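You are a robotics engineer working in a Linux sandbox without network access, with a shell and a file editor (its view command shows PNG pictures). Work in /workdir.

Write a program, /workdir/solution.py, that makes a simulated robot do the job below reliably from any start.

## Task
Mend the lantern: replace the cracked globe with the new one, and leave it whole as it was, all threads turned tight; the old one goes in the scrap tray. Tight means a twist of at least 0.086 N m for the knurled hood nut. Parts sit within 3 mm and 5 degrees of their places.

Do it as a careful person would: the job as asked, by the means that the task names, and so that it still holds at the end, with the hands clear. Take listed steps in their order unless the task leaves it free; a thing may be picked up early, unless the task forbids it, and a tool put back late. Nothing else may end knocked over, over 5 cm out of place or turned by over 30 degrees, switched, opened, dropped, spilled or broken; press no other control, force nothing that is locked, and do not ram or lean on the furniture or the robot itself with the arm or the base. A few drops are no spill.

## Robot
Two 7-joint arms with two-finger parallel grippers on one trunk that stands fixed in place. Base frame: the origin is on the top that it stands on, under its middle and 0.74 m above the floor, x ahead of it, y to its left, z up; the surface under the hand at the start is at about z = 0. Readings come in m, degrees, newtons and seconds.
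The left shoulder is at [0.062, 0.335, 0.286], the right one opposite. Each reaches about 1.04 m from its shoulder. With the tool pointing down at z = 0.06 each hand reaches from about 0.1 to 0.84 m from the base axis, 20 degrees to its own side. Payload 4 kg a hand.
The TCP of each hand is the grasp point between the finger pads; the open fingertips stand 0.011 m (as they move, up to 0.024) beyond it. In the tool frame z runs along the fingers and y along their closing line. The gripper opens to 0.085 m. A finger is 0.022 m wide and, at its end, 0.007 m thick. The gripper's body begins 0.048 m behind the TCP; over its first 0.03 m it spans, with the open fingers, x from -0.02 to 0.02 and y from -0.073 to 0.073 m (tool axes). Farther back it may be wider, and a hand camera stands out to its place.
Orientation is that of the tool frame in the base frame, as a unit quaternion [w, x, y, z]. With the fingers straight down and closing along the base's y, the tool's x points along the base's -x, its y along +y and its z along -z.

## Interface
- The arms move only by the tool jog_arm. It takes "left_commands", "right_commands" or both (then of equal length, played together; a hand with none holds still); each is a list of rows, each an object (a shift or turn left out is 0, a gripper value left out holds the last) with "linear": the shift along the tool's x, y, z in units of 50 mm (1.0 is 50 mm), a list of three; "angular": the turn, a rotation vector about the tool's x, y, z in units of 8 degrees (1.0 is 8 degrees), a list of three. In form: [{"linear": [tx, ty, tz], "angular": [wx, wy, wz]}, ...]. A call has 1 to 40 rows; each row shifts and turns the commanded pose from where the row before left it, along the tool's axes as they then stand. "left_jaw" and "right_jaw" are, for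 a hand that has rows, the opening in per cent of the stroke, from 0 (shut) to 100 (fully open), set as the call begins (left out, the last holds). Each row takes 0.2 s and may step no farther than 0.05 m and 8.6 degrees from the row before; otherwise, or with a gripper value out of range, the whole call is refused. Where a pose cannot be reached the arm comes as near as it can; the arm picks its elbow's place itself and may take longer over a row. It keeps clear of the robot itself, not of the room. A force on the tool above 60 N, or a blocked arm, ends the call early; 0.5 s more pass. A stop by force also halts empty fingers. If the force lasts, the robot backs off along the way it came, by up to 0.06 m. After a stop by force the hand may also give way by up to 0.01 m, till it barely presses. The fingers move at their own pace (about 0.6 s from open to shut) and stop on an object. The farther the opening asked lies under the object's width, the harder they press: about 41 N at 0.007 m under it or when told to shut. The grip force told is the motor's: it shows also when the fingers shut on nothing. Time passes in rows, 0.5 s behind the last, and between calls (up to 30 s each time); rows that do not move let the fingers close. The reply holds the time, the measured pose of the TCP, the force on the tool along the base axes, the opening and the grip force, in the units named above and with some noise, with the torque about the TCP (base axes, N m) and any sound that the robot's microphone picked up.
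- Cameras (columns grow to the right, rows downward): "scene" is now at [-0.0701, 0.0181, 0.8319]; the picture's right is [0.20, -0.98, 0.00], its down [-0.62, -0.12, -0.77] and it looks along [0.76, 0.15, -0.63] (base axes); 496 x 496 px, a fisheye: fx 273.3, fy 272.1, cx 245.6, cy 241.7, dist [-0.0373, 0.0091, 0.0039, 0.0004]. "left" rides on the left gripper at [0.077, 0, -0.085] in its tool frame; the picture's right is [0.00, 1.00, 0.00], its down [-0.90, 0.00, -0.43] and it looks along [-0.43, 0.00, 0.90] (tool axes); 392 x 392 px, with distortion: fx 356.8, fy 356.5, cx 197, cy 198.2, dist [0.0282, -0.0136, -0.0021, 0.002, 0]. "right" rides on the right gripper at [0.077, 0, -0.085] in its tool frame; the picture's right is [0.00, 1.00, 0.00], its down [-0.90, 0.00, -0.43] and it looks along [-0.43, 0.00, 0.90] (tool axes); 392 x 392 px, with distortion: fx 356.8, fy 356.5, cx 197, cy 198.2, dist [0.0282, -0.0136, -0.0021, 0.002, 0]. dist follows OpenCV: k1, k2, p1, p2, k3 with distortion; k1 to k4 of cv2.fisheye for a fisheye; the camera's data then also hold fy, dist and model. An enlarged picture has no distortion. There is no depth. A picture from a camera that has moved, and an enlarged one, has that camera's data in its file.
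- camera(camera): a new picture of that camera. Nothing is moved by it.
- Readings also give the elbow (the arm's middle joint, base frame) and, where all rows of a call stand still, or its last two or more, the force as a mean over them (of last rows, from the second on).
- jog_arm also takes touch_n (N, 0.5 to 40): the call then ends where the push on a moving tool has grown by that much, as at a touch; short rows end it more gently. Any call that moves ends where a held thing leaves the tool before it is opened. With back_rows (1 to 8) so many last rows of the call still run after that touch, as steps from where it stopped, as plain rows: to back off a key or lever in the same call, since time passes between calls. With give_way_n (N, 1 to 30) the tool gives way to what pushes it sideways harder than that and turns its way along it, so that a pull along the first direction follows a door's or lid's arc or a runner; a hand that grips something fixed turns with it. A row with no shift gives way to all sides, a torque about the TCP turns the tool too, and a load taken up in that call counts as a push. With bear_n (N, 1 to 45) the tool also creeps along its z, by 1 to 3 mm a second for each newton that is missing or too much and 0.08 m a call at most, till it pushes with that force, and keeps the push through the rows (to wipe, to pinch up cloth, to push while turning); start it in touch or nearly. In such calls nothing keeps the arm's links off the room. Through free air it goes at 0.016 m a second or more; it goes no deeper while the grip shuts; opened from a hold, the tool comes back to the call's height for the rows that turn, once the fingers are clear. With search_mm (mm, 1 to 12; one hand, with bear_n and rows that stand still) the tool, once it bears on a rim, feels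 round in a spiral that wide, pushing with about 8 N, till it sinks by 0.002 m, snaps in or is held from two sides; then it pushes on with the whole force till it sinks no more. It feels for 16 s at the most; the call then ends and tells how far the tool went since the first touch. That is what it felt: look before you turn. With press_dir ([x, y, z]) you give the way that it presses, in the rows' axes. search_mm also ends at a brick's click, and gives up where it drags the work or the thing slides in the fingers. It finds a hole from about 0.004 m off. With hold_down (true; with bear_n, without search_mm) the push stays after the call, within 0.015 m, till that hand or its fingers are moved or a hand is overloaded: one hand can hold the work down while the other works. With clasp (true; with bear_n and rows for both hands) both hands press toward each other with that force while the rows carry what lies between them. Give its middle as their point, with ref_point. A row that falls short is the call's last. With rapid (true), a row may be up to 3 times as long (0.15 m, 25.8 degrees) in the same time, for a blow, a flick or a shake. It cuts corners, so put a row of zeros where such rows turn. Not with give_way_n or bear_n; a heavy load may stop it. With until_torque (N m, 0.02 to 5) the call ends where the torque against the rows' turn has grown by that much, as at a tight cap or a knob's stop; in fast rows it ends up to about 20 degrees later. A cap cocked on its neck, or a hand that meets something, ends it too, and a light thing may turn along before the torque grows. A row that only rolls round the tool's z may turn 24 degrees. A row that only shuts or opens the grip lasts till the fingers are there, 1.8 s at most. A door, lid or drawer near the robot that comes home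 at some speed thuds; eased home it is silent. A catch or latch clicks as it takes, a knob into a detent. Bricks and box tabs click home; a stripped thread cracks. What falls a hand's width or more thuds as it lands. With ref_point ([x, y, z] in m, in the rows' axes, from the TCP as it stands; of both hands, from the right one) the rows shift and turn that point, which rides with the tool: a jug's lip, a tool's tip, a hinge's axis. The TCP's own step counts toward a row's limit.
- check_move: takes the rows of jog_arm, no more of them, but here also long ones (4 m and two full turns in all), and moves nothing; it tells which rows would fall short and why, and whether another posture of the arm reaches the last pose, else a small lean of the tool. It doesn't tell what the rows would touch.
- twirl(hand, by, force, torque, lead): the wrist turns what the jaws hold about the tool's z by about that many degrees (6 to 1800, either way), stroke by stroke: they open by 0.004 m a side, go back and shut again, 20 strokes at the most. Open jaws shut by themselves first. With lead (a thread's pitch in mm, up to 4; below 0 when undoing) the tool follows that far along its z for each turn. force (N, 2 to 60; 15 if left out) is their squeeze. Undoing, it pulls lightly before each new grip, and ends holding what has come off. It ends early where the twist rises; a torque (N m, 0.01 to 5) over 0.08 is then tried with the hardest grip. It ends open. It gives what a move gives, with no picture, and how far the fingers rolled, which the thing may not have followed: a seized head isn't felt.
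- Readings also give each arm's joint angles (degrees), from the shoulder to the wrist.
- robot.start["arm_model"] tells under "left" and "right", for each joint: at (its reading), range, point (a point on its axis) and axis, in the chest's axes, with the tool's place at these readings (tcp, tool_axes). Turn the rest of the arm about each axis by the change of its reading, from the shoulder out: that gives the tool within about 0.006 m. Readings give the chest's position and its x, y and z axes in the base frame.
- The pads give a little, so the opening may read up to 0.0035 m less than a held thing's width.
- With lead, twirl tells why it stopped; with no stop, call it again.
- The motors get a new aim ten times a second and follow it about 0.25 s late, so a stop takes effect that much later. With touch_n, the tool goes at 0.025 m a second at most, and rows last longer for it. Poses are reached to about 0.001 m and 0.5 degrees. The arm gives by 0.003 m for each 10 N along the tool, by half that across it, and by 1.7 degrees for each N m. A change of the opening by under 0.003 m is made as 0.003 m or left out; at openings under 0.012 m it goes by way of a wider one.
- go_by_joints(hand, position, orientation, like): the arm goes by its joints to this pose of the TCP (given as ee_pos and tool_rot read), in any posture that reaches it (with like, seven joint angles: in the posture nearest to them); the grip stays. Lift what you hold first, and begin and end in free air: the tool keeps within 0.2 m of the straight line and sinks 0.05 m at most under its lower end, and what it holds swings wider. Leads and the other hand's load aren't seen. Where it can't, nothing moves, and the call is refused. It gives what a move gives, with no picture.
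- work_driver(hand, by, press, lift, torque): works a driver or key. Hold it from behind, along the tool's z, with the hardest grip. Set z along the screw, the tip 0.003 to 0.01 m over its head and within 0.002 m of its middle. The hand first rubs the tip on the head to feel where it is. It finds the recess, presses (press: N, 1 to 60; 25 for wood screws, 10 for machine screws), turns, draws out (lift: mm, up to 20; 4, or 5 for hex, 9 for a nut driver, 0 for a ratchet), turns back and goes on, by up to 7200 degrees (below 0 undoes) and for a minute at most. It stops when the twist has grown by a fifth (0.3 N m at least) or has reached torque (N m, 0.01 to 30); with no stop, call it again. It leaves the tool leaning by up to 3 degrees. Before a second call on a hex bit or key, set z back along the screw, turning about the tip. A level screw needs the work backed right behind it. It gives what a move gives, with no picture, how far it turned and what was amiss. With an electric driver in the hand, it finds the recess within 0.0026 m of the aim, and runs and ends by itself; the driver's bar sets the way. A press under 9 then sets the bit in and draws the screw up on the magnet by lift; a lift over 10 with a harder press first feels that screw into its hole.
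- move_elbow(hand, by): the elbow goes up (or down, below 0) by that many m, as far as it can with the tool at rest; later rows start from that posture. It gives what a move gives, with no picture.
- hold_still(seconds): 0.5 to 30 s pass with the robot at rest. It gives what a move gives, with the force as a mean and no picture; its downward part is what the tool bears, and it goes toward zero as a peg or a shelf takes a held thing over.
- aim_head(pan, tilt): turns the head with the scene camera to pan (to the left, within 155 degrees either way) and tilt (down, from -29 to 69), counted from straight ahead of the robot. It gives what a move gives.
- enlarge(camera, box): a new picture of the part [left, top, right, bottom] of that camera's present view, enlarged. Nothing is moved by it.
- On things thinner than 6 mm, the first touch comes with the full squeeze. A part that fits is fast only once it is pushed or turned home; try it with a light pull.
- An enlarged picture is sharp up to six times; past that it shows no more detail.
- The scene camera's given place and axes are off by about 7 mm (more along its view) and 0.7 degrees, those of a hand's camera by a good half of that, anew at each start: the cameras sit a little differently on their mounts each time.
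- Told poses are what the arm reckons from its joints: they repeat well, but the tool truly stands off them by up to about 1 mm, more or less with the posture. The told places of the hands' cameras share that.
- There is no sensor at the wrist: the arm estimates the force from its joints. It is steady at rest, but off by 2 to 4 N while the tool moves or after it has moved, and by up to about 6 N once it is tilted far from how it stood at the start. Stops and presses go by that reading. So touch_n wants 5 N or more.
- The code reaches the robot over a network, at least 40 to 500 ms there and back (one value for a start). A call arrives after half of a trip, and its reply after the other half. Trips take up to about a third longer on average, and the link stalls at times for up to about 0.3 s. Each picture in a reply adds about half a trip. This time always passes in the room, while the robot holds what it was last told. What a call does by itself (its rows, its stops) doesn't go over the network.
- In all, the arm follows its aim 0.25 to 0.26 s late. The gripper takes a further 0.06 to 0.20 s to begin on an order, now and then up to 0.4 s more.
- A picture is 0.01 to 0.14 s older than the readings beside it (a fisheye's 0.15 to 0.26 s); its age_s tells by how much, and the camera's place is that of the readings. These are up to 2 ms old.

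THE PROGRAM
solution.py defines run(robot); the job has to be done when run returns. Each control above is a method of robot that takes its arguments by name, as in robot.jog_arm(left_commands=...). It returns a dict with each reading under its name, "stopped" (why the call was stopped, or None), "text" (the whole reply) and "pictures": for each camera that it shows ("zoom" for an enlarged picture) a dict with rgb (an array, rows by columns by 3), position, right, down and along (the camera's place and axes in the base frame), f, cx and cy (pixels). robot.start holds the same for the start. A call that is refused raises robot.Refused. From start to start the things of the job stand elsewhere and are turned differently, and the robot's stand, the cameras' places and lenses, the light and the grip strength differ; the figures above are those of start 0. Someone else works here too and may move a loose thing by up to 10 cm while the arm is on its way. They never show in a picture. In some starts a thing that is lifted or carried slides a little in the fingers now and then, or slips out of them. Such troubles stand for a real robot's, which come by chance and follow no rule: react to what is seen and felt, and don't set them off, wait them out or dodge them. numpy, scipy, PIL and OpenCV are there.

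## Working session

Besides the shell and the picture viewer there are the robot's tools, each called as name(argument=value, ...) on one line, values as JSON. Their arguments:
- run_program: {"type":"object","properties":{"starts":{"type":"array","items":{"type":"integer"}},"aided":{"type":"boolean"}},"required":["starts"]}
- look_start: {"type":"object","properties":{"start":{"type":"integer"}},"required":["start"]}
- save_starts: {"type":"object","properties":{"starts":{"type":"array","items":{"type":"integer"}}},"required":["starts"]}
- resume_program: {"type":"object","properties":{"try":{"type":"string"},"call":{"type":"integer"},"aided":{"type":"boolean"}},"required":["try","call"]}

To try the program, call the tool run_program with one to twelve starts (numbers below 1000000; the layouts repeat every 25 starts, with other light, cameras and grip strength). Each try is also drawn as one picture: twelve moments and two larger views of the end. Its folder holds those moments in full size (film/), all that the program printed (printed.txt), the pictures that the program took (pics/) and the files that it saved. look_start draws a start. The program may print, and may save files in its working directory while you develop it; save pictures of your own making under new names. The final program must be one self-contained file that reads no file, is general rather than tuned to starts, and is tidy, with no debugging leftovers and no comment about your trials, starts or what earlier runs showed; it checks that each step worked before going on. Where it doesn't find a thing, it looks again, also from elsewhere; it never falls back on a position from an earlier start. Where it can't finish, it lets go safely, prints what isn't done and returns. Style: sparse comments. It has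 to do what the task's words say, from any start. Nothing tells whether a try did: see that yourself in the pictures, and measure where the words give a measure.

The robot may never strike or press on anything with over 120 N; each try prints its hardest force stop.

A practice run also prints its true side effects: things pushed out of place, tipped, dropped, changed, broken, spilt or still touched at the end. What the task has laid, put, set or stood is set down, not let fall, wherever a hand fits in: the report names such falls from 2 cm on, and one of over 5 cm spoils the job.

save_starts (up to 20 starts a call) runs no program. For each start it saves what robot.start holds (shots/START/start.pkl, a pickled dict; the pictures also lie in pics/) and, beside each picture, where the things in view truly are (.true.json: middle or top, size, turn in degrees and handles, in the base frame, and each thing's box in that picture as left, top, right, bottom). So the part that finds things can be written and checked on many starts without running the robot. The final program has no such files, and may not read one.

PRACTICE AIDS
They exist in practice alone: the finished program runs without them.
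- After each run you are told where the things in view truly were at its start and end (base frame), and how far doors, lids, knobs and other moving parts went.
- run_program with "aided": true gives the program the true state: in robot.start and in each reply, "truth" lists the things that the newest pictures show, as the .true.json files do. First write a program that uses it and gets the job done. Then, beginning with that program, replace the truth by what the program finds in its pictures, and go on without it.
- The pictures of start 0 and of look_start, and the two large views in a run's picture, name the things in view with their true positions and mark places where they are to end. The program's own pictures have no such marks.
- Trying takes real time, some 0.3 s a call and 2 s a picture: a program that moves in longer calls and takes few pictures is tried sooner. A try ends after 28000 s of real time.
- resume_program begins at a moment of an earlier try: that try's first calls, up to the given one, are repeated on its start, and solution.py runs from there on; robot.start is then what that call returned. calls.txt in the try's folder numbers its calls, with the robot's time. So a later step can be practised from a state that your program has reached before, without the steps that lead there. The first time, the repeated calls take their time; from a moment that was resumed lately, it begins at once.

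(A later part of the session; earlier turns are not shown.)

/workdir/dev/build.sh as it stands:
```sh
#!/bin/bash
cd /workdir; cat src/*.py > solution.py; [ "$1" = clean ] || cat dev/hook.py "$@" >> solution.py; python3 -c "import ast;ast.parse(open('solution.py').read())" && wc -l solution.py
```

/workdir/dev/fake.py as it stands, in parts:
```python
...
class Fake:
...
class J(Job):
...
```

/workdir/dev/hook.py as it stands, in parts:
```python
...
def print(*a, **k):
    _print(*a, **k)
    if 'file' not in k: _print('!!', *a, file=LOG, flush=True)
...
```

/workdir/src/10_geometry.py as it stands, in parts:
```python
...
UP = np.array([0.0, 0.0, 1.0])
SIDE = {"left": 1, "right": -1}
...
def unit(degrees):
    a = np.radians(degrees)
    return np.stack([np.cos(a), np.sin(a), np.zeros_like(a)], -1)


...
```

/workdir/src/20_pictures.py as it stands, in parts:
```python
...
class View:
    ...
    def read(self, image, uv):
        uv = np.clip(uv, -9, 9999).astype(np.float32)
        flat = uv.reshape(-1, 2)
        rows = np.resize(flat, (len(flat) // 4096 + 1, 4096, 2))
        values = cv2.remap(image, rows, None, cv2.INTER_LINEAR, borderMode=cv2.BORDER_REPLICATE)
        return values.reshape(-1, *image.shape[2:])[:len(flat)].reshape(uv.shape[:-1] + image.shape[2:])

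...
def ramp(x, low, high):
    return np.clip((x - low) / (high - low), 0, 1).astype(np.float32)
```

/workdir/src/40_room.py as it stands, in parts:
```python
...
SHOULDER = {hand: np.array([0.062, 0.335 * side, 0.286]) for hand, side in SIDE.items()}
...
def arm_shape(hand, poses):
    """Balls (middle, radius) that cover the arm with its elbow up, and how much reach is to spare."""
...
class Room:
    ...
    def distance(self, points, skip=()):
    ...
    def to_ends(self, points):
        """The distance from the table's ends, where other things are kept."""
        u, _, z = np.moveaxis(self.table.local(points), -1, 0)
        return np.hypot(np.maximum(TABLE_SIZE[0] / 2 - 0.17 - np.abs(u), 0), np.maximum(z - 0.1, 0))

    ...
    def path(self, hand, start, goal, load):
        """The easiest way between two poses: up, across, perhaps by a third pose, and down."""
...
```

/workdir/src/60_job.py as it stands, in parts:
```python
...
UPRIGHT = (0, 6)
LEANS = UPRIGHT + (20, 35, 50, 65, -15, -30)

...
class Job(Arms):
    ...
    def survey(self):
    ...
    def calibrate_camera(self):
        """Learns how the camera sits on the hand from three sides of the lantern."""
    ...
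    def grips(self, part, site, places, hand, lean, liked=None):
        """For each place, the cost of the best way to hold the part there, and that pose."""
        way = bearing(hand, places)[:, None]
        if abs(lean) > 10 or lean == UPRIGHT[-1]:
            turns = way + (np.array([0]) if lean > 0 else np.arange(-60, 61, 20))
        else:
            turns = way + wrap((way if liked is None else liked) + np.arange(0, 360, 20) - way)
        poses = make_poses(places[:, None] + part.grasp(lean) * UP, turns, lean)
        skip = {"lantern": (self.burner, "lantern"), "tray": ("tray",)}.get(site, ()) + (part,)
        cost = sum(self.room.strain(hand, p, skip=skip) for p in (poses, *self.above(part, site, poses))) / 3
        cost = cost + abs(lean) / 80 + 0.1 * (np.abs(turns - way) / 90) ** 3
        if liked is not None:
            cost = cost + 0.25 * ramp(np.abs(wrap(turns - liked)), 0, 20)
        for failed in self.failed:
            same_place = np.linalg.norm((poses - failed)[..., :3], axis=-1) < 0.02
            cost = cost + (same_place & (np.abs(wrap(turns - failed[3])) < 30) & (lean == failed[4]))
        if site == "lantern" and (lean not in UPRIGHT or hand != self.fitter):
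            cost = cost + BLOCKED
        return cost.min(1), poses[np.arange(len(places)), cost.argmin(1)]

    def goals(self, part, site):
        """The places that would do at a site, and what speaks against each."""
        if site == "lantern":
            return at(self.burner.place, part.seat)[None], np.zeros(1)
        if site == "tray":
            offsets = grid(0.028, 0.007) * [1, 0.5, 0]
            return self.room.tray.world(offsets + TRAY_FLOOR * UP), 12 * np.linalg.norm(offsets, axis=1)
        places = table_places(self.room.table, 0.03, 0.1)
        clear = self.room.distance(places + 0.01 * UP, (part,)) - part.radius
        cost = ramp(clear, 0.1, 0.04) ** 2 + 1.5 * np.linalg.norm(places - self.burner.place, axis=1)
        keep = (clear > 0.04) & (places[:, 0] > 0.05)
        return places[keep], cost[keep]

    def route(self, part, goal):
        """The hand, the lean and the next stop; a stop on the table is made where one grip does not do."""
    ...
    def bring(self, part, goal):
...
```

```bash
cd /workdir && cat > dev/t_room.py <<'E'
import sys
sys.path.insert(0,'/workdir/dev')
from fake import *
for i in map(int,sys.argv[1:]):
    rob=Fake(i); j=J(rob); j.i=i; j.notes=[]
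    j.survey(); j.calibrate_camera()
    for p in (j.nut,j.hood,j.guard): j.bring(p,'table')
    j.bring(j.old,'tray'); out=[]
    for p in (j.new,j.guard,j.hood,j.nut):
        home=p.place; row=''
        for d in (0.06,0.09):
            for a in range(0,360,45):
                p.place=home+d*unit(a)
                if j.room.distance((p.place+0.01*UP)[None],(p,))[0]<p.radius+0.005: row+='-'; continue
                try:
                    r=Job.route(j,p,'lantern'); row+='.' if r[2]=='lantern' else '*'
                except Trouble: row+='X'
            row+=' '
        p.place=home; out.append(f'{p.name[:3]}{home[:2].round(2)} {row}')
        j.bring(p,'lantern')
    print(i,' '.join(out),flush=True)
E
run(){ (timeout 280 python3 dev/t_room.py 0 1 2 3 5 6 7 8 10 > /tmp/n1.txt 2>&1 &); timeout 280 python3 dev/t_room.py 11 12 13 16 18 20 21 22 23 > /tmp/n2.txt 2>&1; while pgrep -f t_room.py >/dev/null; do sleep 2; done; cat /tmp/n1.txt /tmp/n2.txt; }
run
python3 - <<'E'
p='src/60_job.py'
s=open(p).read()
old="""        cost = ramp(clear, 0.1, 0.04) ** 2 + 1.5 * np.linalg.norm(places - self.burner.place, axis=1)
"""
new="""        reach, apart = (np.linalg.norm((places - point)[:, :2], axis=1) for point in (SHOULDER[self.fitter], self.burner.place))
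        cost = ramp(clear, 0.15, 0.04) ** 2 + ramp(reach, 0.55, 0.7) ** 2 + np.abs(apart - 0.22)
"""
assert old in s
open(p,'w').write(s.replace(old,new))
E
echo; run
```

```text
0 new[0.41 0.28] ........ ........  gua[0.55 0.19] ........ ........  hoo[0.22 0.07] ........ ..**....  nut[ 0.28 -0.08] ........ .X...... 
1 new[0.19 0.37] ****-X** ****--**  gua[0.51 0.18] ........ ........  hoo[0.33 0.18] ........ ...**...  nut[ 0.18 -0.15] ........ .*X..... 
2 new[ 0.25 -0.09] ........ ........  gua[ 0.34 -0.24] ........ ........  hoo[0.22 0.09] ..**.... ..**....  nut[ 0.43 -0.12] ........ ..X..... 
3 new[0.62 0.1 ] ...---.. ....---.  gua[0.3  0.15] ........ ...**...  hoo[0.45 0.21] ........ ........  nut[ 0.63 -0.03] *......* *..XX.** 
5 new[ 0.66 -0.02] .......* *.-....*  gua[0.5  0.29] ........ ........  hoo[0.47 0.11] ........ ........  nut[0.65 0.3 ] ........ ......X. 
6 new[0.24 0.31] ........ .****...  gua[0.46 0.24] .**..... ***.....  hoo[0.12 0.16] ........ -.X.XX..  nut[ 0.25 -0.01] ........ .**..... 
7 new[ 0.9 -0.1] *******X X******X  gua[0.38 0.02] ........ -...-...  hoo[0.47 0.17] ........ ........  nut[0.68 0.11] ........ *....X.* 
8 new[0.88 0.07] ******** ****X***  gua[0.56 0.21] ........ ........  hoo[0.74 0.24] ........ X......X  nut[0.5  0.06] ........ X....... 
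10 new[0.89 0.01] ******** ********  gua[0.35 0.19] ........ ........  hoo[0.53 0.25] ........ ........  nut[0.65 0.13] ........ ....*X.. 
11 new[0.22 0.01] ........ ...-....  gua[0.42 0.29] ***..... ****....  hoo[0.15 0.14] ........ --...-..  nut[0.3  0.14] ........ ..**.... 
12 new[ 0.93 -0.04] ******** X*******  gua[0.54 0.27] ........ ........  hoo[0.48 0.12] ........ ........  nut[ 0.63 -0.03] *......* *.*...** 
13 new[0.26 0.36] ..*****. ..*****.  gua[ 0.12 -0.13] ........ -..-*...  hoo[0.3 0.2] ...**... ..***-.-  nut[ 0.24 -0.13] ........ ..X...-. 
16 new[0.34 0.36] ....**.. ...***..  gua[ 0.21 -0.08] ........ ........  hoo[0.39 0.19] ........ ........  nut[0.3  0.04] ........ ...X.... 
18 new[0.4  0.36] ........ .....-..  gua[0.48 0.23] ........ ........  hoo[0.39 0.08] ........ ...--...  nut[0.24 0.08] ........ .*X*.... 
20 new[0.48 0.13] ........ .....-..  gua[0.38 0.04] ........ ....-..-  hoo[0.65 0.19] ........ ......-.  nut[0.65 0.04] ........ *....X.* 
21 new[0.07 0.13] ...***.. ...**--.  gua[ 0.38 -0.28] ........ ....*...  hoo[0.23 0.02] ........ ........  nut[ 0.53 -0.19] ........ ...X.... 
22 new[ 0.86 -0.11] ****X*** ****..**  gua[ 0.79 -0.33] **....X* **..-.XX  hoo[0.41 0.22] ........ ........  nut[ 0.68 -0.3 ] ........ ..X.X... 
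23 new[ 0.18 -0.03] ........ ..-.-...  gua[ 0.62 -0.31] ........ ........  hoo[ 0.44 -0.31] ........ .-......  nut[ 0.54 -0.19] ........ ...**... 

0 new[0.41 0.28] ........ ........  gua[ 0.22 -0.08] ........ ........  hoo[0.61 0.25] ........ ........  nut[0.22 0.1 ] ..**.... ..***... 
1 new[0.19 0.37] ****-X** ****--**  gua[ 0.15 -0.18] ........ .....*..  hoo[0.51 0.3 ] ........ ........  nut[0.33 0.21] ...**... ...**... 
2 new[ 0.25 -0.09] ........ ........  gua[ 0.22 -0.24] ........ .....*..  hoo[ 0.43 -0.15] ........ ........  nut[0.22 0.09] ..**.... ..**.... 
3 new[0.62 0.1 ] ...---.. ....--..  gua[ 0.2 -0.2] ........ ..-..*..  hoo[0.54 0.27] ........ ........  nut[0.36 0.21] ........ ...**... 
5 new[ 0.66 -0.02] .......* *.-....*  gua[0.35 0.29] ....*... ...**...  hoo[0.44 0.08] ........ ........  nut[0.53 0.29] ........ ........ 
6 new[0.24 0.31] ........ .****...  gua[ 0.31 -0.33] ...***.. X-.***.*  hoo[ 0.2  -0.01] ........ ....--..  nut[0.12 0.16] ........ *.*.**.. 
7 new[ 0.9 -0.1] *******X X******X  gua[0.29 0.23] ...**... ..***...  hoo[0.62 0.29] ........ ........  nut[0.47 0.2 ] ........ ........ 
8 new[0.88 0.07] ******** ****X***  gua[0.38 0.3 ] ....*... ...**...  hoo[0.47 0.09] ........ ........  nut[0.56 0.24] ........ ........ 
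10 new[0.89 0.01] ******** ********  gua[0.23 0.16] ..***... ..***.-.  hoo[0.59 0.28] ........ ........  nut[0.35 0.22] ........ ...**... 
11 new[0.22 0.01] ........ .-.....-  gua[ 0.33 -0.07] ........ ........  hoo[0.3  0.14] ........ ..---...  nut[0.15 0.14] ........ .*...*.. 
12 new[ 0.93 -0.04] ******** X*******  gua[0.3  0.21] ...**... ...**...  hoo[0.45 0.03] ........ ........  nut[0.48 0.24] ........ ........ 
13 new[0.26 0.36] ..*****. ..*****.  gua[0.33 0.23] ...**... ...**...  hoo[0.56 0.41] ........ ........  nut[0.45 0.29] ........ ........ 
16 new[0.34 0.36] ....**.. ...***..  gua[0.54 0.31] ........ ........  hoo[0.39 0.13] ........ ........  nut[ 0.3  -0.02] ........ ........ 
18 new[0.4  0.36] ........ .....-..  gua[0.27 0.47] ....***. ....***.  hoo[0.6  0.29] ........ ........  nut[0.27 0.02] ........ ........ 
20 new[0.48 0.13] ........ ........  gua[0.65 0.1 ] ........ ........  hoo[0.35 0.28] ....*... ...**...  nut[0.62 0.25] ........ ........ 
21 new[0.07 0.13] ...***.. ...**--.  gua[0.23 0.05] ........ ........  hoo[ 0.59 -0.25] ........ ........  nut[ 0.41 -0.31] ........ ........ 
22 new[ 0.86 -0.11] ****X*** ****..**  gua[0.32 0.04] ........ -.....-.  hoo[0.26 0.19] ........ ........  nut[ 0.67 -0.33] ........ ......X. 
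23 new[ 0.18 -0.03] ........ ..-.-...  gua[ 0.32 -0.31] ...***.. ...***..  hoo[ 0.6  -0.19] ........ .....-..  nut[ 0.5  -0.31] ........ ........ 
```

```bash
cd /workdir && cat > dev/t_far.py <<'E'
import sys
sys.path.insert(0,'/workdir/dev')
from fake import *
for i,cases in ((7,((0.06,315),(0.09,0),(0.09,315))),(8,((0.09,180),)),(12,((0.09,0),)),(22,((0.06,180),)),(1,((0.06,225),))):
    rob=Fake(i); j=J(rob); j.i=i; j.notes=[]
    j.survey(); j.calibrate_camera()
    for p in (j.nut,j.hood,j.guard): j.bring(p,'table')
    j.bring(j.old,'tray'); p=j.new; home=p.place
    print(i,'L',j.burner.place,'F',j.room.leaflet.middle,j.room.leaflet.angle,'table',j.room.table.middle,j.room.table.angle,'wall',j.room.to_wall)
    for d,a in cases:
        p.place=home+d*unit(a); print('  new',p.place, 'clear',j.room.distance((p.place+0.01*UP)[None],(p,)))
        for h in SIDE:
            row=[]
            for lean in p.leans:
                c,pose=j.grips(p,'table',p.place[None],h,lean); pose=pose[0]
                m,r,sp=arm_shape(h,pose); dd=j.room.distance(m,(p,))-r
                row.append(f'{lean}:{c[0]:.0f}(sp{sp:.3f} cl{dd.min():.3f}#{dd.argmin()})')
            print('    ',h,' '.join(row))
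E
python3 dev/t_far.py
```

```text
7 L [ 0.558 -0.001  0.   ] F [ 0.473 -0.23   0.   ] 188 table [ 0.545 -0.01   0.   ] 0 wall [-0. -1. -0.]
  new [ 0.946 -0.139  0.   ] clear [0.262]
     left 0:101(sp-0.278 cl0.120#20) 6:101(sp-0.246 cl0.125#20) 20:101(sp-0.170 cl0.102#19) 35:101(sp-0.097 cl0.086#19) 50:68(sp-0.039 cl0.043#18) 65:35(sp-0.002 cl0.020#18) -15:101(sp-0.352 cl0.107#20) -30:101(sp-0.422 cl0.098#20)
     right 0:101(sp-0.181 cl-0.013#21) 6:102(sp-0.148 cl-0.013#21) 20:102(sp-0.073 cl-0.018#21) 35:68(sp0.001 cl-0.010#21) 50:68(sp0.059 cl0.001#17) 65:102(sp0.094 cl-0.048#16) -15:101(sp-0.221 cl0.001#21) -30:102(sp-0.264 cl0.012#21)
  new [ 0.994 -0.097  0.   ] clear [0.213]
     left 0:101(sp-0.302 cl0.130#20) 6:101(sp-0.269 cl0.133#20) 20:101(sp-0.194 cl0.118#19) 35:102(sp-0.121 cl0.099#19) 50:102(sp-0.062 cl0.069#18) 65:68(sp-0.026 cl0.040#18) -15:101(sp-0.375 cl0.123#20) -30:102(sp-0.445 cl0.117#11)
     right 0:101(sp-0.237 cl-0.005#21) 6:102(sp-0.204 cl-0.005#21) 20:102(sp-0.129 cl-0.011#21) 35:102(sp-0.056 cl-0.018#21) 50:68(sp0.003 cl-0.012#21) 65:68(sp0.039 cl-0.015#17) -15:102(sp-0.297 cl0.005#21) -30:102(sp-0.356 cl0.013#21)
  new [ 0.968 -0.161  0.   ] clear [0.274]
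     left 0:101(sp-0.307 cl0.115#20) 6:101(sp-0.274 cl0.119#20) 20:101(sp-0.199 cl0.101#19) 35:101(sp-0.126 cl0.080#19) 50:101(sp-0.067 cl0.043#18) 65:68(sp-0.031 cl0.003#18) -15:101(sp-0.381 cl0.104#20) -30:102(sp-0.450 cl0.097#20)
     right 0:101(sp-0.197 cl-0.016#21) 6:102(sp-0.165 cl-0.017#21) 20:102(sp-0.089 cl-0.023#21) 35:68(sp-0.016 cl-0.029#21) 50:68(sp0.043 cl-0.015#17) 65:102(sp0.078 cl-0.046#16) -15:102(sp-0.238 cl-0.005#21) -30:102(sp-0.280 cl0.006#21)
8 L [0.683 0.056 0.   ] F [ 0.508 -0.275  0.   ] 164 table [ 0.635 -0.005  0.   ] 0 wall [-0. -1. -0.]
  new [0.786 0.07  0.   ] clear [0.047]
     left 0:101(sp-0.046 cl0.029#10) 6:101(sp-0.014 cl0.017#5) 20:34(sp0.062 cl0.000#5) 35:68(sp0.135 cl-0.011#5) 50:102(sp0.194 cl-0.029#10) 65:102(sp0.204 cl-0.030#13) -15:101(sp-0.120 cl0.038#2) -30:101(sp-0.189 cl0.037#2)
     right 0:101(sp-0.105 cl0.009#21) 6:101(sp-0.072 cl0.009#21) 20:35(sp0.003 cl0.006#4) 35:101(sp0.077 cl-0.011#14) 50:102(sp0.135 cl-0.029#10) 65:102(sp0.169 cl-0.030#13) -15:101(sp-0.178 cl0.011#0) -30:101(sp-0.256 cl0.012#21)
12 L [0.682 0.144 0.   ] F [ 0.515 -0.277  0.   ] 176 table [ 0.555 -0.03   0.   ] 0 wall [-0. -1. -0.]
  new [ 1.018 -0.041  0.   ] clear [0.146]
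     left 0:101(sp-0.302 cl0.072#9) 6:101(sp-0.269 cl0.097#4) 20:102(sp-0.194 cl0.103#19) 35:102(sp-0.121 cl0.077#18) 50:102(sp-0.062 cl0.041#18) 65:69(sp-0.026 cl-0.005#17) -15:102(sp-0.380 cl0.075#9) -30:102(sp-0.453 cl0.060#6)
     right 0:101(sp-0.275 cl0.017#21) 6:101(sp-0.242 cl0.015#21) 20:102(sp-0.167 cl0.006#21) 35:102(sp-0.094 cl0.001#21) 50:68(sp-0.035 cl-0.003#21) 65:35(sp0.001 cl0.001#21) -15:102(sp-0.353 cl0.020#21) -30:102(sp-0.418 cl0.009#21)
22 L [ 0.681 -0.123  0.   ] F [ 0.334 -0.19   0.   ] 172 table [ 0.54 -0.03  0.  ] -1 wall [-0.017 -1.    -0.   ]
  new [ 0.798 -0.113  0.   ] clear [0.06]
     left 0:101(sp-0.137 cl0.042#5) 6:101(sp-0.104 cl0.020#5) 20:101(sp-0.029 cl0.004#5) 35:68(sp0.045 cl-0.007#5) 50:68(sp0.103 cl-0.017#10) 65:102(sp0.138 cl-0.026#8) -15:101(sp-0.197 cl0.054#0) -30:101(sp-0.257 cl0.053#0)
     right 0:101(sp-0.044 cl-0.015#21) 6:102(sp-0.012 cl-0.014#21) 20:34(sp0.064 cl0.013#10) 35:101(sp0.138 cl-0.021#14) 50:102(sp0.196 cl-0.029#10) 65:102(sp0.203 cl-0.031#13) -15:102(sp-0.122 cl-0.022#21) -30:102(sp-0.128 cl-0.023#20)
1 L [0.239 0.01  0.   ] F [ 0.51 -0.17  0.  ] 262 table [ 0.275 -0.015  0.   ] 90 wall [ 1. -0. -0.]
  new [0.148 0.326 0.   ] clear [0.034]
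     left 0:102(sp-0.132 cl-0.029#10) 6:102(sp-0.154 cl-0.037#15) 20:102(sp-0.197 cl-0.045#13) 35:102(sp-0.191 cl-0.045#13) 50:102(sp-0.251 cl-0.045#13) 65:102(sp-0.294 cl-0.045#13) -15:102(sp-0.075 cl-0.004#10) -30:34(sp-0.009 cl0.023#10)
     right 0:101(sp0.058 cl-0.026#6) 6:101(sp0.090 cl-0.026#6) 20:101(sp0.166 cl-0.026#6) 35:101(sp0.237 cl-0.021#6) 50:102(sp0.179 cl-0.020#4) 65:68(sp0.148 cl-0.020#4) -15:101(sp0.017 cl-0.003#10) -30:101(sp-0.027 cl0.010#0)
```

```bash
cd /workdir && python3 - <<'E'
p='src/60_job.py'
s=open(p).read()
old="""            turns = way + (np.array([0]) if lean > 0 else np.arange(-60, 61, 20))
"""
new="""            turns = way + (np.arange(-60, 61, 20) if lean < 0 else np.array([0, -20, 20] if 10 < lean < 40 else [0]))
"""
assert old in s
s=s.replace(old,new).replace("LEANS = UPRIGHT + (20, 35, 50, 65, -15, -30)","LEANS = UPRIGHT + (14, 22, 35, 50, 58, 65, -15, -30)")
s=s.replace("cost + abs(lean) / 80 + 0.1 * (np.abs(turns - way) / 90) ** 3","cost + abs(lean) / 80 + 0.1 * (np.abs(turns - way) / (90 if lean < 10 else 15)) ** 3")
open(p,'w').write(s)
E
run(){ (timeout 500 python3 dev/t_room.py 1 7 8 > /tmp/n1.txt 2>&1 &); timeout 500 python3 dev/t_room.py 10 12 22 > /tmp/n2.txt 2>&1; while pgrep -f t_room.py >/dev/null; do sleep 2; done; cat /tmp/n1.txt /tmp/n2.txt; }
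run
(python3 dev/fake.py 0 1 2 3 5 6 7 8 10 > /tmp/f1.txt 2>&1 &) ; python3 dev/fake.py 11 12 13 16 18 20 21 22 23 > /tmp/f2.txt 2>&1; while pgrep -f fake.py >/dev/null; do sleep 2; done; cat /tmp/f1.txt /tmp/f2.txt
```

```text
1 new[0.19 0.37] ****-X** ****--**  gua[ 0.15 -0.18] ........ .....*..  hoo[0.51 0.3 ] ........ ........  nut[0.33 0.21] ...**... ...**... 
7 new[ 0.9 -0.1] *******X X******X  gua[0.29 0.23] ...**... ..***...  hoo[0.62 0.29] ........ ........  nut[0.47 0.2 ] ........ ........ 
8 new[0.88 0.07] ******** ********  gua[0.38 0.3 ] ....*... ...**...  hoo[0.47 0.09] ........ ........  nut[0.56 0.24] ........ ........ 
10 new[0.89 0.01] ******** ********  gua[0.23 0.16] ..***... ..***.-.  hoo[0.59 0.28] ........ ........  nut[0.35 0.22] ........ ...**... 
12 new[ 0.93 -0.04] ******** X*******  gua[0.3  0.21] ...**... ...**...  hoo[0.45 0.03] ........ ........  nut[0.48 0.24] ........ ........ 
22 new[ 0.86 -0.11] ******** ****..**  gua[0.32 0.04] ........ -.....-.  hoo[0.26 0.19] ........ ........  nut[ 0.67 -0.33] ........ ......X. 
0  t 260 cpu 8 caddy 9.000 clutter 0 L[0.404 0.038] N[0.413 0.283] T[ 0.365 -0.28 ]
    nut:l0>tab[0.22, 0.1] hoo:l0>tab[0.61, 0.25] gua:l0>tab[0.22, -0.08] cra:l0>tra new:l0>lan gua:l0>lan hoo:l0>lan nut:l0>lan stroke 250
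1  t 297 cpu 9 caddy 0.028 clutter 0 L[0.239 0.01 ] N[0.19  0.368] T[ 0.27 -0.37]
    nut:l0>tab[0.33, 0.21] hoo:l0>tab[0.51, 0.3] gua:l0>tab[0.15, -0.18] cra:l6>tra new:l-30>tab[0.33, 0.36] new:l0>lan gua:l0>lan hoo:l0>lan nut:l0>lan stroke 250
2  t 259 cpu 7 caddy 9.000 clutter 1 L[0.417 0.054] N[ 0.254 -0.088] T[0.695 0.025]
    nut:l0>tab[0.22, 0.09] hoo:l0>tab[0.43, -0.15] gua:l0>tab[0.22, -0.24] cra:l6>tra new:l0>lan gua:l0>lan hoo:l0>lan nut:l0>lan stroke 250
3  t 263 cpu 9 caddy 9.000 clutter 6 L[0.469 0.013] N[0.616 0.099] T[ 0.165 -0.02 ]
    nut:l0>tab[0.36, 0.21] hoo:l0>tab[0.54, 0.27] gua:l0>tab[0.2, -0.2] cra:l0>tra new:l0>lan gua:l0>lan hoo:l0>lan nut:l0>lan stroke 250
5  t 260 cpu 8 caddy 9.000 clutter 0 L[0.674 0.128] N[ 0.657 -0.021] T[ 0.185 -0.005]
    nut:l0>tab[0.53, 0.29] hoo:l0>tab[0.44, 0.08] gua:l0>tab[0.35, 0.29] cra:l0>tra new:l0>lan gua:l0>lan hoo:l0>lan nut:l0>lan stroke 250
6  t 289 cpu 11 caddy 9.000 clutter 4 L[0.302 0.157] N[0.242 0.313] T[ 0.063 -0.16 ]
    nut:r0>tab[0.12, 0.16] hoo:r0>tab[0.2, -0.01] gua:r0>tab[0.31, -0.33] cra:r0>tab[0.44, 0.14] cra:r-15>tra new:r0>lan gua:r0>lan hoo:r0>lan nut:r0>lan stroke 250
7  t 291 cpu 8 caddy 9.000 clutter 1 L[ 0.558 -0.001] N[ 0.904 -0.097] T[ 0.185 -0.   ]
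    nut:l0>tab[0.47, 0.2] hoo:l0>tab[0.62, 0.29] gua:l0>tab[0.29, 0.23] cra:l0>tra new:l50>tab[0.65, 0.14] new:l0>lan gua:l0>lan hoo:l0>lan nut:l0>lan stroke 250
8  t 281 cpu 8 caddy 0.155 clutter 0 L[0.683 0.056] N[0.876 0.07 ] T[ 0.24 -0.01]
    nut:l0>tab[0.56, 0.24] hoo:l6>tab[0.47, 0.09] gua:l6>tab[0.38, 0.3] cra:l6>tra new:l35>tab[0.68, 0.3] new:l6>lan gua:l6>lan hoo:l6>lan nut:l0>lan stroke 250
10  t 290 cpu 8 caddy 9.000 clutter 0 L[0.503 0.06 ] N[0.892 0.014] T[ 0.185 -0.015]
    nut:l0>tab[0.35, 0.22] hoo:l0>tab[0.59, 0.28] gua:l0>tab[0.23, 0.16] cra:l0>tra new:l35>tab[0.17, -0.2] new:l0>lan gua:l0>lan hoo:l0>lan nut:l0>lan stroke 250
11  t 261 cpu 7 caddy 0.159 clutter 0 L[0.233 0.302] N[0.218 0.013] T[ 0.3  -0.32]
    nut:r0>tab[0.15, 0.14] hoo:r0>tab[0.3, 0.14] gua:r0>tab[0.33, -0.07] cra:r0>tra new:r0>lan gua:r0>lan hoo:r0>lan nut:r0>lan stroke 205
12  t 288 cpu 9 caddy 9.000 clutter 2 L[0.682 0.144] N[ 0.928 -0.041] T[ 0.19  -0.015]
    nut:l0>tab[0.48, 0.24] hoo:l0>tab[0.45, 0.03] gua:l0>tab[0.3, 0.21] cra:l0>tra new:l50>tab[0.6, 0.27] new:l0>lan gua:l0>lan hoo:l0>lan nut:l0>lan stroke 250
13  t 301 cpu 10 caddy 0.032 clutter 0 L[0.222 0.032] N[0.262 0.358] T[ 0.305 -0.31 ]
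    nut:l0>tab[0.45, 0.29] hoo:l0>tab[0.56, 0.41] gua:l0>tab[0.33, 0.23] cra:l0>tra new:l-15>tab[0.32, 0.41] new:l0>lan gua:l0>lan hoo:l0>lan nut:l0>lan stroke 250
16  t 266 cpu 9 caddy 0.148 clutter 0 L[0.177 0.166] N[0.336 0.355] T[ 0.36  -0.275]
    nut:l0>tab[0.3, -0.02] hoo:l0>tab[0.39, 0.13] gua:l0>tab[0.54, 0.31] cra:l0>tra new:l0>lan gua:l0>lan hoo:l0>lan nut:l0>lan stroke 250
18  t 268 cpu 8 caddy 0.033 clutter 0 L[0.29  0.238] N[0.405 0.36 ] T[ 0.36 -0.29]
    nut:l0>tab[0.27, 0.02] hoo:l0>tab[0.6, 0.29] gua:l0>tab[0.27, 0.47] cra:l0>tra new:l0>lan gua:l0>lan hoo:l0>lan nut:l0>lan stroke 250
20  t 264 cpu 8 caddy 9.000 clutter 2 L[ 0.521 -0.057] N[0.478 0.131] T[ 0.18 -0.01]
    nut:l0>tab[0.62, 0.25] hoo:l0>tab[0.35, 0.28] gua:l0>tab[0.65, 0.1] cra:l0>tra new:l0>lan gua:l0>lan hoo:l0>lan nut:l0>lan stroke 250
21  t 260 cpu 7 caddy 9.000 clutter 0 L[ 0.393 -0.091] N[0.067 0.133] T[0.715 0.01 ]
    nut:r0>tab[0.41, -0.31] hoo:r0>tab[0.59, -0.25] gua:r0>tab[0.23, 0.05] cra:r6>tra new:r0>lan gua:r0>lan hoo:r0>lan nut:r0>lan stroke 250
22  t 293 cpu 9 caddy 0.146 clutter 2 L[ 0.681 -0.123] N[ 0.858 -0.113] T[0.519 0.042]
    nut:r0>tab[0.67, -0.33] hoo:r0>tab[0.26, 0.19] gua:r0>tab[0.32, 0.04] cra:r0>tra new:r22>tab[0.41, 0.19] new:r0>lan gua:r0>lan hoo:r0>lan nut:r0>lan stroke 250
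23  t 256 cpu 8 caddy 9.000 clutter 4 L[ 0.38 -0.13] N[ 0.182 -0.032] T[0.715 0.005]
    nut:r0>tab[0.5, -0.31] hoo:r0>tab[0.6, -0.19] gua:r0>tab[0.32, -0.31] cra:r6>tra new:r0>lan gua:r0>lan hoo:r0>lan nut:r0>lan stroke 250
```

```bash
cd /workdir && python3 - <<'E'
p='src/60_job.py'
s=open(p).read()
old="""        clear = self.room.distance(places + 0.01 * UP, (part,)) - part.radius
"""
new="""        clear = np.minimum(self.room.distance(places + 0.01 * UP, (part,)), self.room.to_ends(places) + 0.03) - part.radius
"""
assert old in s
open(p,'w').write(s.replace(old,new))
E
(python3 dev/fake.py 1 6 11 > /tmp/f1.txt 2>&1 &) ; python3 dev/fake.py 13 16 18 > /tmp/f2.txt 2>&1; while pgrep -f fake.py >/dev/null; do sleep 2; done; cat /tmp/f1.txt /tmp/f2.txt; dev/build.sh
```

```text
1  t 297 cpu 8 caddy 0.028 clutter 0 L[0.239 0.01 ] N[0.19  0.368] T[ 0.27 -0.37]
    nut:l0>tab[0.33, 0.21] hoo:l0>tab[0.51, 0.3] gua:l0>tab[0.15, -0.18] cra:l6>tra new:l-30>tab[0.33, 0.36] new:l0>lan gua:l0>lan hoo:l0>lan nut:l0>lan stroke 250
6  t 289 cpu 10 caddy 9.000 clutter 4 L[0.302 0.157] N[0.242 0.313] T[ 0.063 -0.16 ]
    nut:r0>tab[0.12, 0.16] hoo:r0>tab[0.2, -0.01] gua:r0>tab[0.31, -0.33] cra:r0>tab[0.44, 0.14] cra:r-15>tra new:r0>lan gua:r0>lan hoo:r0>lan nut:r0>lan stroke 250
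11  t 261 cpu 7 caddy 0.159 clutter 0 L[0.233 0.302] N[0.218 0.013] T[ 0.3  -0.32]
    nut:r0>tab[0.15, 0.14] hoo:r0>tab[0.3, 0.14] gua:r0>tab[0.33, -0.07] cra:r0>tra new:r0>lan gua:r0>lan hoo:r0>lan nut:r0>lan stroke 205
13  t 301 cpu 10 caddy 0.032 clutter 0 L[0.222 0.032] N[0.262 0.358] T[ 0.305 -0.31 ]
    nut:l0>tab[0.45, 0.29] hoo:l0>tab[0.56, 0.41] gua:l0>tab[0.33, 0.23] cra:l0>tra new:l-15>tab[0.32, 0.41] new:l0>lan gua:l0>lan hoo:l0>lan nut:l0>lan stroke 250
16  t 266 cpu 8 caddy 0.148 clutter 0 L[0.177 0.166] N[0.336 0.355] T[ 0.36  -0.275]
    nut:l0>tab[0.3, -0.02] hoo:l0>tab[0.39, 0.13] gua:l0>tab[0.54, 0.31] cra:l0>tra new:l0>lan gua:l0>lan hoo:l0>lan nut:l0>lan stroke 250
18  t 268 cpu 8 caddy 0.158 clutter 0 L[0.29  0.238] N[0.405 0.36 ] T[ 0.36 -0.29]
    nut:l0>tab[0.27, 0.02] hoo:l0>tab[0.6, 0.29] gua:l0>tab[0.15, -0.16] cra:l0>tra new:l0>lan gua:l0>lan hoo:l0>lan nut:l0>lan stroke 250
1362 solution.py
```

run_program(starts=[309,400,404,405,409,414,415,417,418,419,420,424], aided=true)

```text
start 309: the program ran to its end; ended at 765 s after 304 calls; force stops 0; side effects: none; picture: runs/026_start309/film.png
truly, at the start (base frame, m): lantern burner middle [0.361, 0.134, 0.089], turned -108.0 degrees; new globe middle [0.305, 0.274, 0.033], turned -92.0 degrees; globe guard middle [0.361, 0.134, 0.11], turned -108.0 degrees; lantern hood middle [0.361, 0.134, 0.155], turned -108.0 degrees; knurled hood nut middle [0.361, 0.134, 0.175], turned -108.0 degrees; cracked globe middle [0.361, 0.134, 0.109], turned -108.0 degrees; scrap tray top [0.36, -0.27, 0.004], turned -90.0 degrees; lantern leaflet middle [0.599, 0.097, 0.133], turned -104.0 degrees; starch caddy lid middle [0.31, 0.613, 0.094], turned to -0.0 degrees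 (shut 0.0, open 105.0); scrap tray middle [0.36, -0.27, 0.013], turned -90.0 degrees; starch caddy middle [0.31, 0.61, 0.045], turned -167.0 degrees
truly, at the end (base frame, m): lantern burner middle [0.361, 0.135, 0.089], turned -108.0 degrees; new globe middle [0.362, 0.135, 0.109], turned -104.0 degrees; globe guard middle [0.362, 0.136, 0.11], turned 131.0 degrees; lantern hood middle [0.361, 0.135, 0.155], turned -109.0 degrees; knurled hood nut middle [0.361, 0.135, 0.175], turned 172.0 degrees; cracked globe middle [0.355, -0.277, 0.037], turned -108.0 degrees; scrap tray top [0.36, -0.27, 0.004], turned -90.0 degrees
truly, parts that move: starch caddy lid turns from 0 (shut) to 105 (open) degrees: -0 at the start, -0 to -0 on the way, -0 at the end
trying again: the new globe is not between the fingers
trying again: the new globe is not where it was

start 400: the program ran to its end; ended at 513 s after 240 calls; force stops 0; side effects: none; picture: runs/026_start400/film.png
truly, at the start (base frame, m): lantern burner middle [0.404, 0.038, 0.089], turned -91.0 degrees; new globe middle [0.413, 0.283, 0.033], turned 56.0 degrees; globe guard middle [0.404, 0.038, 0.11], turned -91.0 degrees; lantern hood middle [0.404, 0.038, 0.155], turned -91.0 degrees; knurled hood nut middle [0.404, 0.038, 0.175], turned -91.0 degrees; cracked globe middle [0.404, 0.038, 0.109], turned -91.0 degrees; scrap tray top [0.36, -0.27, 0.004], turned -90.0 degrees
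truly, at the end (base frame, m): lantern burner middle [0.404, 0.038, 0.089], turned -92.0 degrees; new globe middle [0.38, 0.335, 0.025], turned 32.0 degrees; globe guard middle [0.158, -0.159, 0.034], turned -91.0 degrees; lantern hood middle [0.607, 0.293, 0.014], turned -92.0 degrees; knurled hood nut middle [0.217, 0.112, 0.007], turned -114.0 degrees; cracked globe middle [0.362, -0.267, 0.037], turned -91.0 degrees; scrap tray top [0.36, -0.27, 0.004], turned -90.0 degrees
truly, parts that move: starch caddy lid turns from 0 (shut) to 105 (open) degrees: -0 at the start, -0 to -0 on the way, -0 at the end
trying again: stopped in row 5 (left hand): the held thing left the tool; the commanded pose is now the measured one
trying again: stopped in row 4 (left hand): the held thing left the tool; the commanded pose is now the measured one
trying again: the new globe is not between the fingers
trying again: the new globe is not where it was
trying again: the new globe is not where it was
trying again: the new globe is not where it was
giving up: the new globe is not where it was
not done: the nut is not in its place at the lantern
not done: the hood is not in its place at the lantern
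not done: the guard is not in its place at the lantern
not done: the new globe is not in its place at the lantern
not done: the nut has not been turned tight

start 404: the program ran to its end; ended at 754 s after 292 calls; force stops 0; side effects: none; picture: runs/026_start404/film.png
truly, at the start (base frame, m): lantern burner middle [0.308, 0.053, 0.089], turned -145.0 degrees; new globe middle [0.313, 0.228, 0.033], turned 92.0 degrees; globe guard middle [0.308, 0.053, 0.11], turned -145.0 degrees; lantern hood middle [0.308, 0.053, 0.155], turned -145.0 degrees; knurled hood nut middle [0.308, 0.053, 0.175], turned -145.0 degrees; cracked globe middle [0.308, 0.053, 0.109], turned -145.0 degrees; scrap tray top [0.36, -0.27, 0.004], turned -90.0 degrees; lantern leaflet middle [0.593, -0.116, 0.133], turned -108.0 degrees; scrap tray middle [0.36, -0.27, 0.013], turned -90.0 degrees
truly, at the end (base frame, m): lantern burner middle [0.308, 0.054, 0.089], turned -145.0 degrees; new globe middle [0.308, 0.054, 0.109], turned 92.0 degrees; globe guard middle [0.308, 0.054, 0.11], turned -144.0 degrees; lantern hood middle [0.308, 0.054, 0.155], turned -143.0 degrees; knurled hood nut middle [0.308, 0.054, 0.175], turned 14.0 degrees; cracked globe middle [0.366, -0.277, 0.037], turned -144.0 degrees; scrap tray top [0.36, -0.27, 0.004], turned -90.0 degrees
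truly, parts that move: starch caddy lid turns from 0 (shut) to 105 (open) degrees: -0 at the start, -0 to -0 on the way, -0 at the end
trying again: the hood is not between the fingers
trying again: the hood is not where it was

start 405: the program ran to its end; ended at 775 s after 294 calls; force stops 0; side effects: none; picture: runs/026_start405/film.png
truly, at the start (base frame, m): lantern burner middle [0.674, 0.128, 0.089], turned -162.0 degrees; new globe middle [0.657, -0.021, 0.033], turned -129.0 degrees; globe guard middle [0.674, 0.128, 0.11], turned -162.0 degrees; lantern hood middle [0.674, 0.128, 0.155], turned -162.0 degrees; cracked globe middle [0.674, 0.128, 0.109], turned -162.0 degrees; scrap tray top [0.18, -0.01, 0.004], turned -180.0 degrees; lantern leaflet middle [0.509, -0.25, 0.133], turned 177.0 degrees
truly, at the end (base frame, m): lantern burner middle [0.674, 0.128, 0.089], turned -162.0 degrees; new globe middle [0.675, 0.129, 0.109], turned -126.0 degrees; globe guard middle [0.674, 0.129, 0.11], turned -159.0 degrees; lantern hood middle [0.674, 0.128, 0.155], turned -158.0 degrees; knurled hood nut middle [0.674, 0.128, 0.175], turned -24.0 degrees; cracked globe middle [0.179, -0.008, 0.037], turned -162.0 degrees; scrap tray top [0.18, -0.01, 0.004], turned 180.0 degrees
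truly, parts that move: starch caddy lid turns from 0 (shut) to 105 (open) degrees: -0 at the start, -0 to -0 on the way, -0 at the end
trying again: the nut is not between the fingers
trying again: the nut is not where it was

start 409: the program ran to its end; ended at 756 s after 313 calls; force stops 0; side effects: none; picture: runs/026_start409/film.png
truly, at the start (base frame, m): lantern burner middle [0.361, 0.134, 0.089], turned -108.0 degrees; new globe middle [0.305, 0.274, 0.033], turned -92.0 degrees; globe guard middle [0.361, 0.134, 0.11], turned -108.0 degrees; lantern hood middle [0.361, 0.134, 0.155], turned -108.0 degrees; knurled hood nut middle [0.361, 0.134, 0.175], turned -108.0 degrees; cracked globe middle [0.361, 0.134, 0.109], turned -108.0 degrees; scrap tray top [0.36, -0.27, 0.004], turned -90.0 degrees; lantern leaflet middle [0.599, 0.097, 0.133], turned -104.0 degrees
truly, at the end (base frame, m): lantern burner middle [0.361, 0.134, 0.089], turned -108.0 degrees; new globe middle [0.361, 0.134, 0.109], turned -88.0 degrees; globe guard middle [0.361, 0.134, 0.11], turned -110.0 degrees; lantern hood middle [0.362, 0.134, 0.155], turned -114.0 degrees; knurled hood nut middle [0.361, 0.134, 0.175], turned 53.0 degrees; cracked globe middle [0.358, -0.282, 0.037], turned -109.0 degrees; scrap tray top [0.36, -0.27, 0.004], turned -90.0 degrees
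truly, parts that move: starch caddy lid turns from 0 (shut) to 105 (open) degrees: -0 at the start, -0 to -0 on the way, -0 at the end
trying again: stopped in row 5 (right hand): the held thing left the tool; the commanded pose is now the measured one
trying again: the fingers met something over the hood
trying again: the hood is not where it was

start 414: the program ran to its end; ended at 784 s after 301 calls; force stops 0; side effects: none; picture: runs/026_start414/film.png
truly, at the start (base frame, m): lantern burner middle [0.243, 0.055, 0.089], turned -132.0 degrees; new globe middle [0.259, 0.307, 0.033], turned 83.0 degrees; globe guard middle [0.243, 0.055, 0.11], turned -132.0 degrees; lantern hood middle [0.243, 0.055, 0.155], turned -132.0 degrees; knurled hood nut middle [0.243, 0.055, 0.175], turned -132.0 degrees; cracked globe middle [0.243, 0.055, 0.109], turned -132.0 degrees; scrap tray top [0.31, -0.32, 0.004], turned -90.0 degrees; lantern leaflet middle [0.557, 0.039, 0.133], turned -104.0 degrees
truly, at the end (base frame, m): lantern burner middle [0.234, 0.052, 0.089], turned -147.0 degrees; new globe middle [0.234, 0.052, 0.109], turned 67.0 degrees; globe guard middle [0.234, 0.052, 0.11], turned -144.0 degrees; lantern hood middle [0.234, 0.052, 0.155], turned -141.0 degrees; knurled hood nut middle [0.234, 0.052, 0.175], turned 0.0 degrees; cracked globe middle [0.302, -0.325, 0.037], turned -128.0 degrees; scrap tray top [0.31, -0.32, 0.004], turned -90.0 degrees
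truly, parts that move: starch caddy lid turns from 0 (shut) to 105 (open) degrees: -0 at the start, -0 to -0 on the way, -0 at the end

start 415: the program ran to its end; ended at 759 s after 283 calls; force stops 0; side effects: none; picture: runs/026_start415/film.png
truly, at the start (base frame, m): lantern burner middle [0.332, 0.287, 0.089], turned -111.0 degrees; new globe middle [0.236, 0.055, 0.033], turned 138.0 degrees; globe guard middle [0.332, 0.287, 0.11], turned -111.0 degrees; lantern hood middle [0.332, 0.287, 0.155], turned -111.0 degrees; knurled hood nut middle [0.332, 0.287, 0.175], turned -111.0 degrees; cracked globe middle [0.332, 0.287, 0.109], turned -111.0 degrees; scrap tray top [0.36, -0.27, 0.004], turned -90.0 degrees; lantern leaflet middle [0.656, 0.029, 0.133], turned -87.0 degrees; starch caddy lid middle [0.31, 0.613, 0.094], turned to -0.0 degrees (shut 0.0, open 105.0); starch caddy middle [0.31, 0.61, 0.045], turned -167.0 degrees
truly, at the end (base frame, m): lantern burner middle [0.332, 0.287, 0.089], turned -111.0 degrees; new globe middle [0.332, 0.288, 0.109], turned 136.0 degrees; globe guard middle [0.331, 0.288, 0.11], turned -116.0 degrees; lantern hood middle [0.333, 0.287, 0.155], turned -112.0 degrees; knurled hood nut middle [0.332, 0.287, 0.175], turned 73.0 degrees; cracked globe middle [0.358, -0.274, 0.037], turned -110.0 degrees; scrap tray top [0.36, -0.27, 0.004], turned -90.0 degrees
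truly, parts that move: starch caddy lid turns from 0 (shut) to 105 (open) degrees: -0 at the start, -0 to -0 on the way, -0 at the end

start 417: the program ran to its end; ended at 735 s after 287 calls; force stops 0; side effects: none; picture: runs/026_start417/film.png
truly, at the start (base frame, m): lantern burner middle [0.243, 0.06, 0.089], turned -121.0 degrees; new globe middle [0.296, 0.26, 0.033], turned 60.0 degrees; globe guard middle [0.243, 0.06, 0.11], turned -121.0 degrees; lantern hood middle [0.243, 0.06, 0.155], turned -121.0 degrees; knurled hood nut middle [0.243, 0.06, 0.175], turned -121.0 degrees; scrap tray top [0.36, -0.27, 0.004], turned -90.0 degrees; lantern leaflet middle [0.607, -0.072, 0.133], turned -73.0 degrees; scrap tray middle [0.36, -0.27, 0.013], turned -90.0 degrees
truly, at the end (base frame, m): lantern burner middle [0.243, 0.06, 0.089], turned -121.0 degrees; new globe middle [0.242, 0.06, 0.109], turned 56.0 degrees; globe guard middle [0.243, 0.06, 0.11], turned -121.0 degrees; lantern hood middle [0.243, 0.06, 0.155], turned -120.0 degrees; knurled hood nut middle [0.243, 0.06, 0.175], turned -87.0 degrees; cracked globe middle [0.361, -0.275, 0.037], turned -123.0 degrees; scrap tray top [0.36, -0.27, 0.004], turned -90.0 degrees
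truly, parts that move: starch caddy lid turns from 0 (shut) to 105 (open) degrees: -0 at the start, -0 to -0 on the way, -0 at the end
trying again: stopped in row 5 (right hand): the held thing left the tool; the commanded pose is now the measured one

start 418: the program ran to its end; ended at 734 s after 263 calls; force stops 0; side effects: none; picture: runs/026_start418/film.png
truly, at the start (base frame, m): lantern burner middle [0.29, 0.238, 0.089], turned -69.0 degrees; new globe middle [0.404, 0.361, 0.033], turned 171.0 degrees; globe guard middle [0.29, 0.238, 0.11], turned -69.0 degrees; lantern hood middle [0.29, 0.238, 0.155], turned -69.0 degrees; knurled hood nut middle [0.29, 0.238, 0.175], turned -69.0 degrees; cracked globe middle [0.29, 0.238, 0.109], turned -69.0 degrees; scrap tray top [0.36, -0.27, 0.004], turned -90.0 degrees; starch caddy lid middle [0.309, 0.613, 0.094], turned to -0.0 degrees (shut 0.0, open 105.0); starch caddy middle [0.31, 0.61, 0.045], turned -167.0 degrees; lantern leaflet middle [0.644, -0.103, 0.133], turned -89.0 degrees; scrap tray middle [0.36, -0.27, 0.013], turned -90.0 degrees
truly, at the end (base frame, m): lantern burner middle [0.291, 0.239, 0.089], turned -70.0 degrees; new globe middle [0.29, 0.238, 0.109], turned 170.0 degrees; globe guard middle [0.291, 0.238, 0.11], turned -70.0 degrees; lantern hood middle [0.291, 0.239, 0.155], turned -70.0 degrees; knurled hood nut middle [0.291, 0.239, 0.175], turned 15.0 degrees; cracked globe middle [0.361, -0.277, 0.037], turned -69.0 degrees; scrap tray top [0.36, -0.27, 0.004], turned -90.0 degrees
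truly, parts that move: starch caddy lid turns from 0 (shut) to 105 (open) degrees: -0 at the start, -0 to -0 on the way, -0 at the end

start 419: the program ran to its end; ended at 762 s after 295 calls; force stops 0; side effects: none; picture: runs/026_start419/film.png
truly, at the start (base frame, m): lantern burner middle [0.479, 0.132, 0.089], turned -147.0 degrees; new globe middle [0.804, -0.046, 0.033], turned 15.0 degrees; globe guard middle [0.479, 0.132, 0.11], turned -147.0 degrees; lantern hood middle [0.479, 0.132, 0.155], turned -147.0 degrees; knurled hood nut middle [0.479, 0.132, 0.175], turned -147.0 degrees; cracked globe middle [0.479, 0.132, 0.109], turned -147.0 degrees; scrap tray top [0.23, -0.01, 0.004], turned -180.0 degrees; lantern leaflet middle [0.373, -0.269, 0.133], turned -174.0 degrees; scrap tray middle [0.23, -0.01, 0.013], turned -180.0 degrees
truly, at the end (base frame, m): lantern burner middle [0.48, 0.132, 0.089], turned -146.0 degrees; new globe middle [0.48, 0.133, 0.109], turned 16.0 degrees; globe guard middle [0.48, 0.133, 0.11], turned -145.0 degrees; lantern hood middle [0.48, 0.132, 0.155], turned -147.0 degrees; knurled hood nut middle [0.48, 0.132, 0.175], turned -163.0 degrees; cracked globe middle [0.23, -0.016, 0.037], turned -146.0 degrees
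truly, parts that move: starch caddy lid turns from 0 (shut) to 105 (open) degrees: -0 at the start, -0 to -0 on the way, -0 at the end

start 420: the program ran to its end; ended at 867 s after 318 calls; force stops 0; side effects: none; picture: runs/026_start420/film.png
truly, at the start (base frame, m): lantern burner middle [0.521, -0.057, 0.089], turned 166.0 degrees; new globe middle [0.478, 0.131, 0.033], turned 167.0 degrees; globe guard middle [0.521, -0.057, 0.11], turned 166.0 degrees; lantern hood middle [0.521, -0.057, 0.155], turned 166.0 degrees; knurled hood nut middle [0.521, -0.057, 0.175], turned 166.0 degrees; cracked globe middle [0.521, -0.057, 0.109], turned 166.0 degrees; scrap tray top [0.18, -0.01, 0.004], turned -180.0 degrees; lantern leaflet middle [0.512, -0.249, 0.133], turned 179.0 degrees
truly, at the end (base frame, m): lantern burner middle [0.519, -0.056, 0.089], turned 39.0 degrees; new globe middle [0.519, -0.056, 0.109], turned 173.0 degrees; globe guard middle [0.52, -0.056, 0.11], turned 34.0 degrees; lantern hood middle [0.52, -0.057, 0.155], turned 55.0 degrees; knurled hood nut middle [0.519, -0.056, 0.175], turned -44.0 degrees; cracked globe middle [0.189, -0.007, 0.037], turned -88.0 degrees; scrap tray top [0.18, -0.01, 0.004], turned 180.0 degrees
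truly, parts that move: starch caddy lid turns from 0 (shut) to 105 (open) degrees: -0 at the start, -0 to -0 on the way, -0 at the end
trying again: stopped in row 6 (left hand): the held thing left the tool; the commanded pose is now the measured one

start 424: the program ran to its end; ended at 760 s after 288 calls; force stops 0; side effects: none; picture: runs/026_start424/film.png
truly, at the start (base frame, m): lantern burner middle [0.264, 0.073, 0.089], turned -130.0 degrees; new globe middle [0.221, 0.336, 0.033], turned -64.0 degrees; globe guard middle [0.264, 0.073, 0.11], turned -130.0 degrees; lantern hood middle [0.264, 0.073, 0.155], turned -130.0 degrees; knurled hood nut middle [0.264, 0.073, 0.175], turned -130.0 degrees; cracked globe middle [0.264, 0.073, 0.109], turned -130.0 degrees; scrap tray top [0.31, -0.32, 0.004], turned -90.0 degrees; lantern leaflet middle [0.566, -0.147, 0.133], turned -86.0 degrees
truly, at the end (base frame, m): lantern burner middle [0.264, 0.072, 0.089], turned -130.0 degrees; new globe middle [0.263, 0.072, 0.109], turned -65.0 degrees; globe guard middle [0.263, 0.072, 0.11], turned -129.0 degrees; lantern hood middle [0.264, 0.072, 0.155], turned -127.0 degrees; knurled hood nut middle [0.264, 0.072, 0.175], turned -31.0 degrees; cracked globe middle [0.31, -0.335, 0.037], turned -130.0 degrees; scrap tray top [0.31, -0.32, 0.004], turned -90.0 degrees
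truly, parts that move: starch caddy lid turns from 0 (shut) to 105 (open) degrees: -0 at the start, -0 to -0 on the way, -0 at the end
trying again: the guard is not between the fingers
trying again: the guard is not where it was
```

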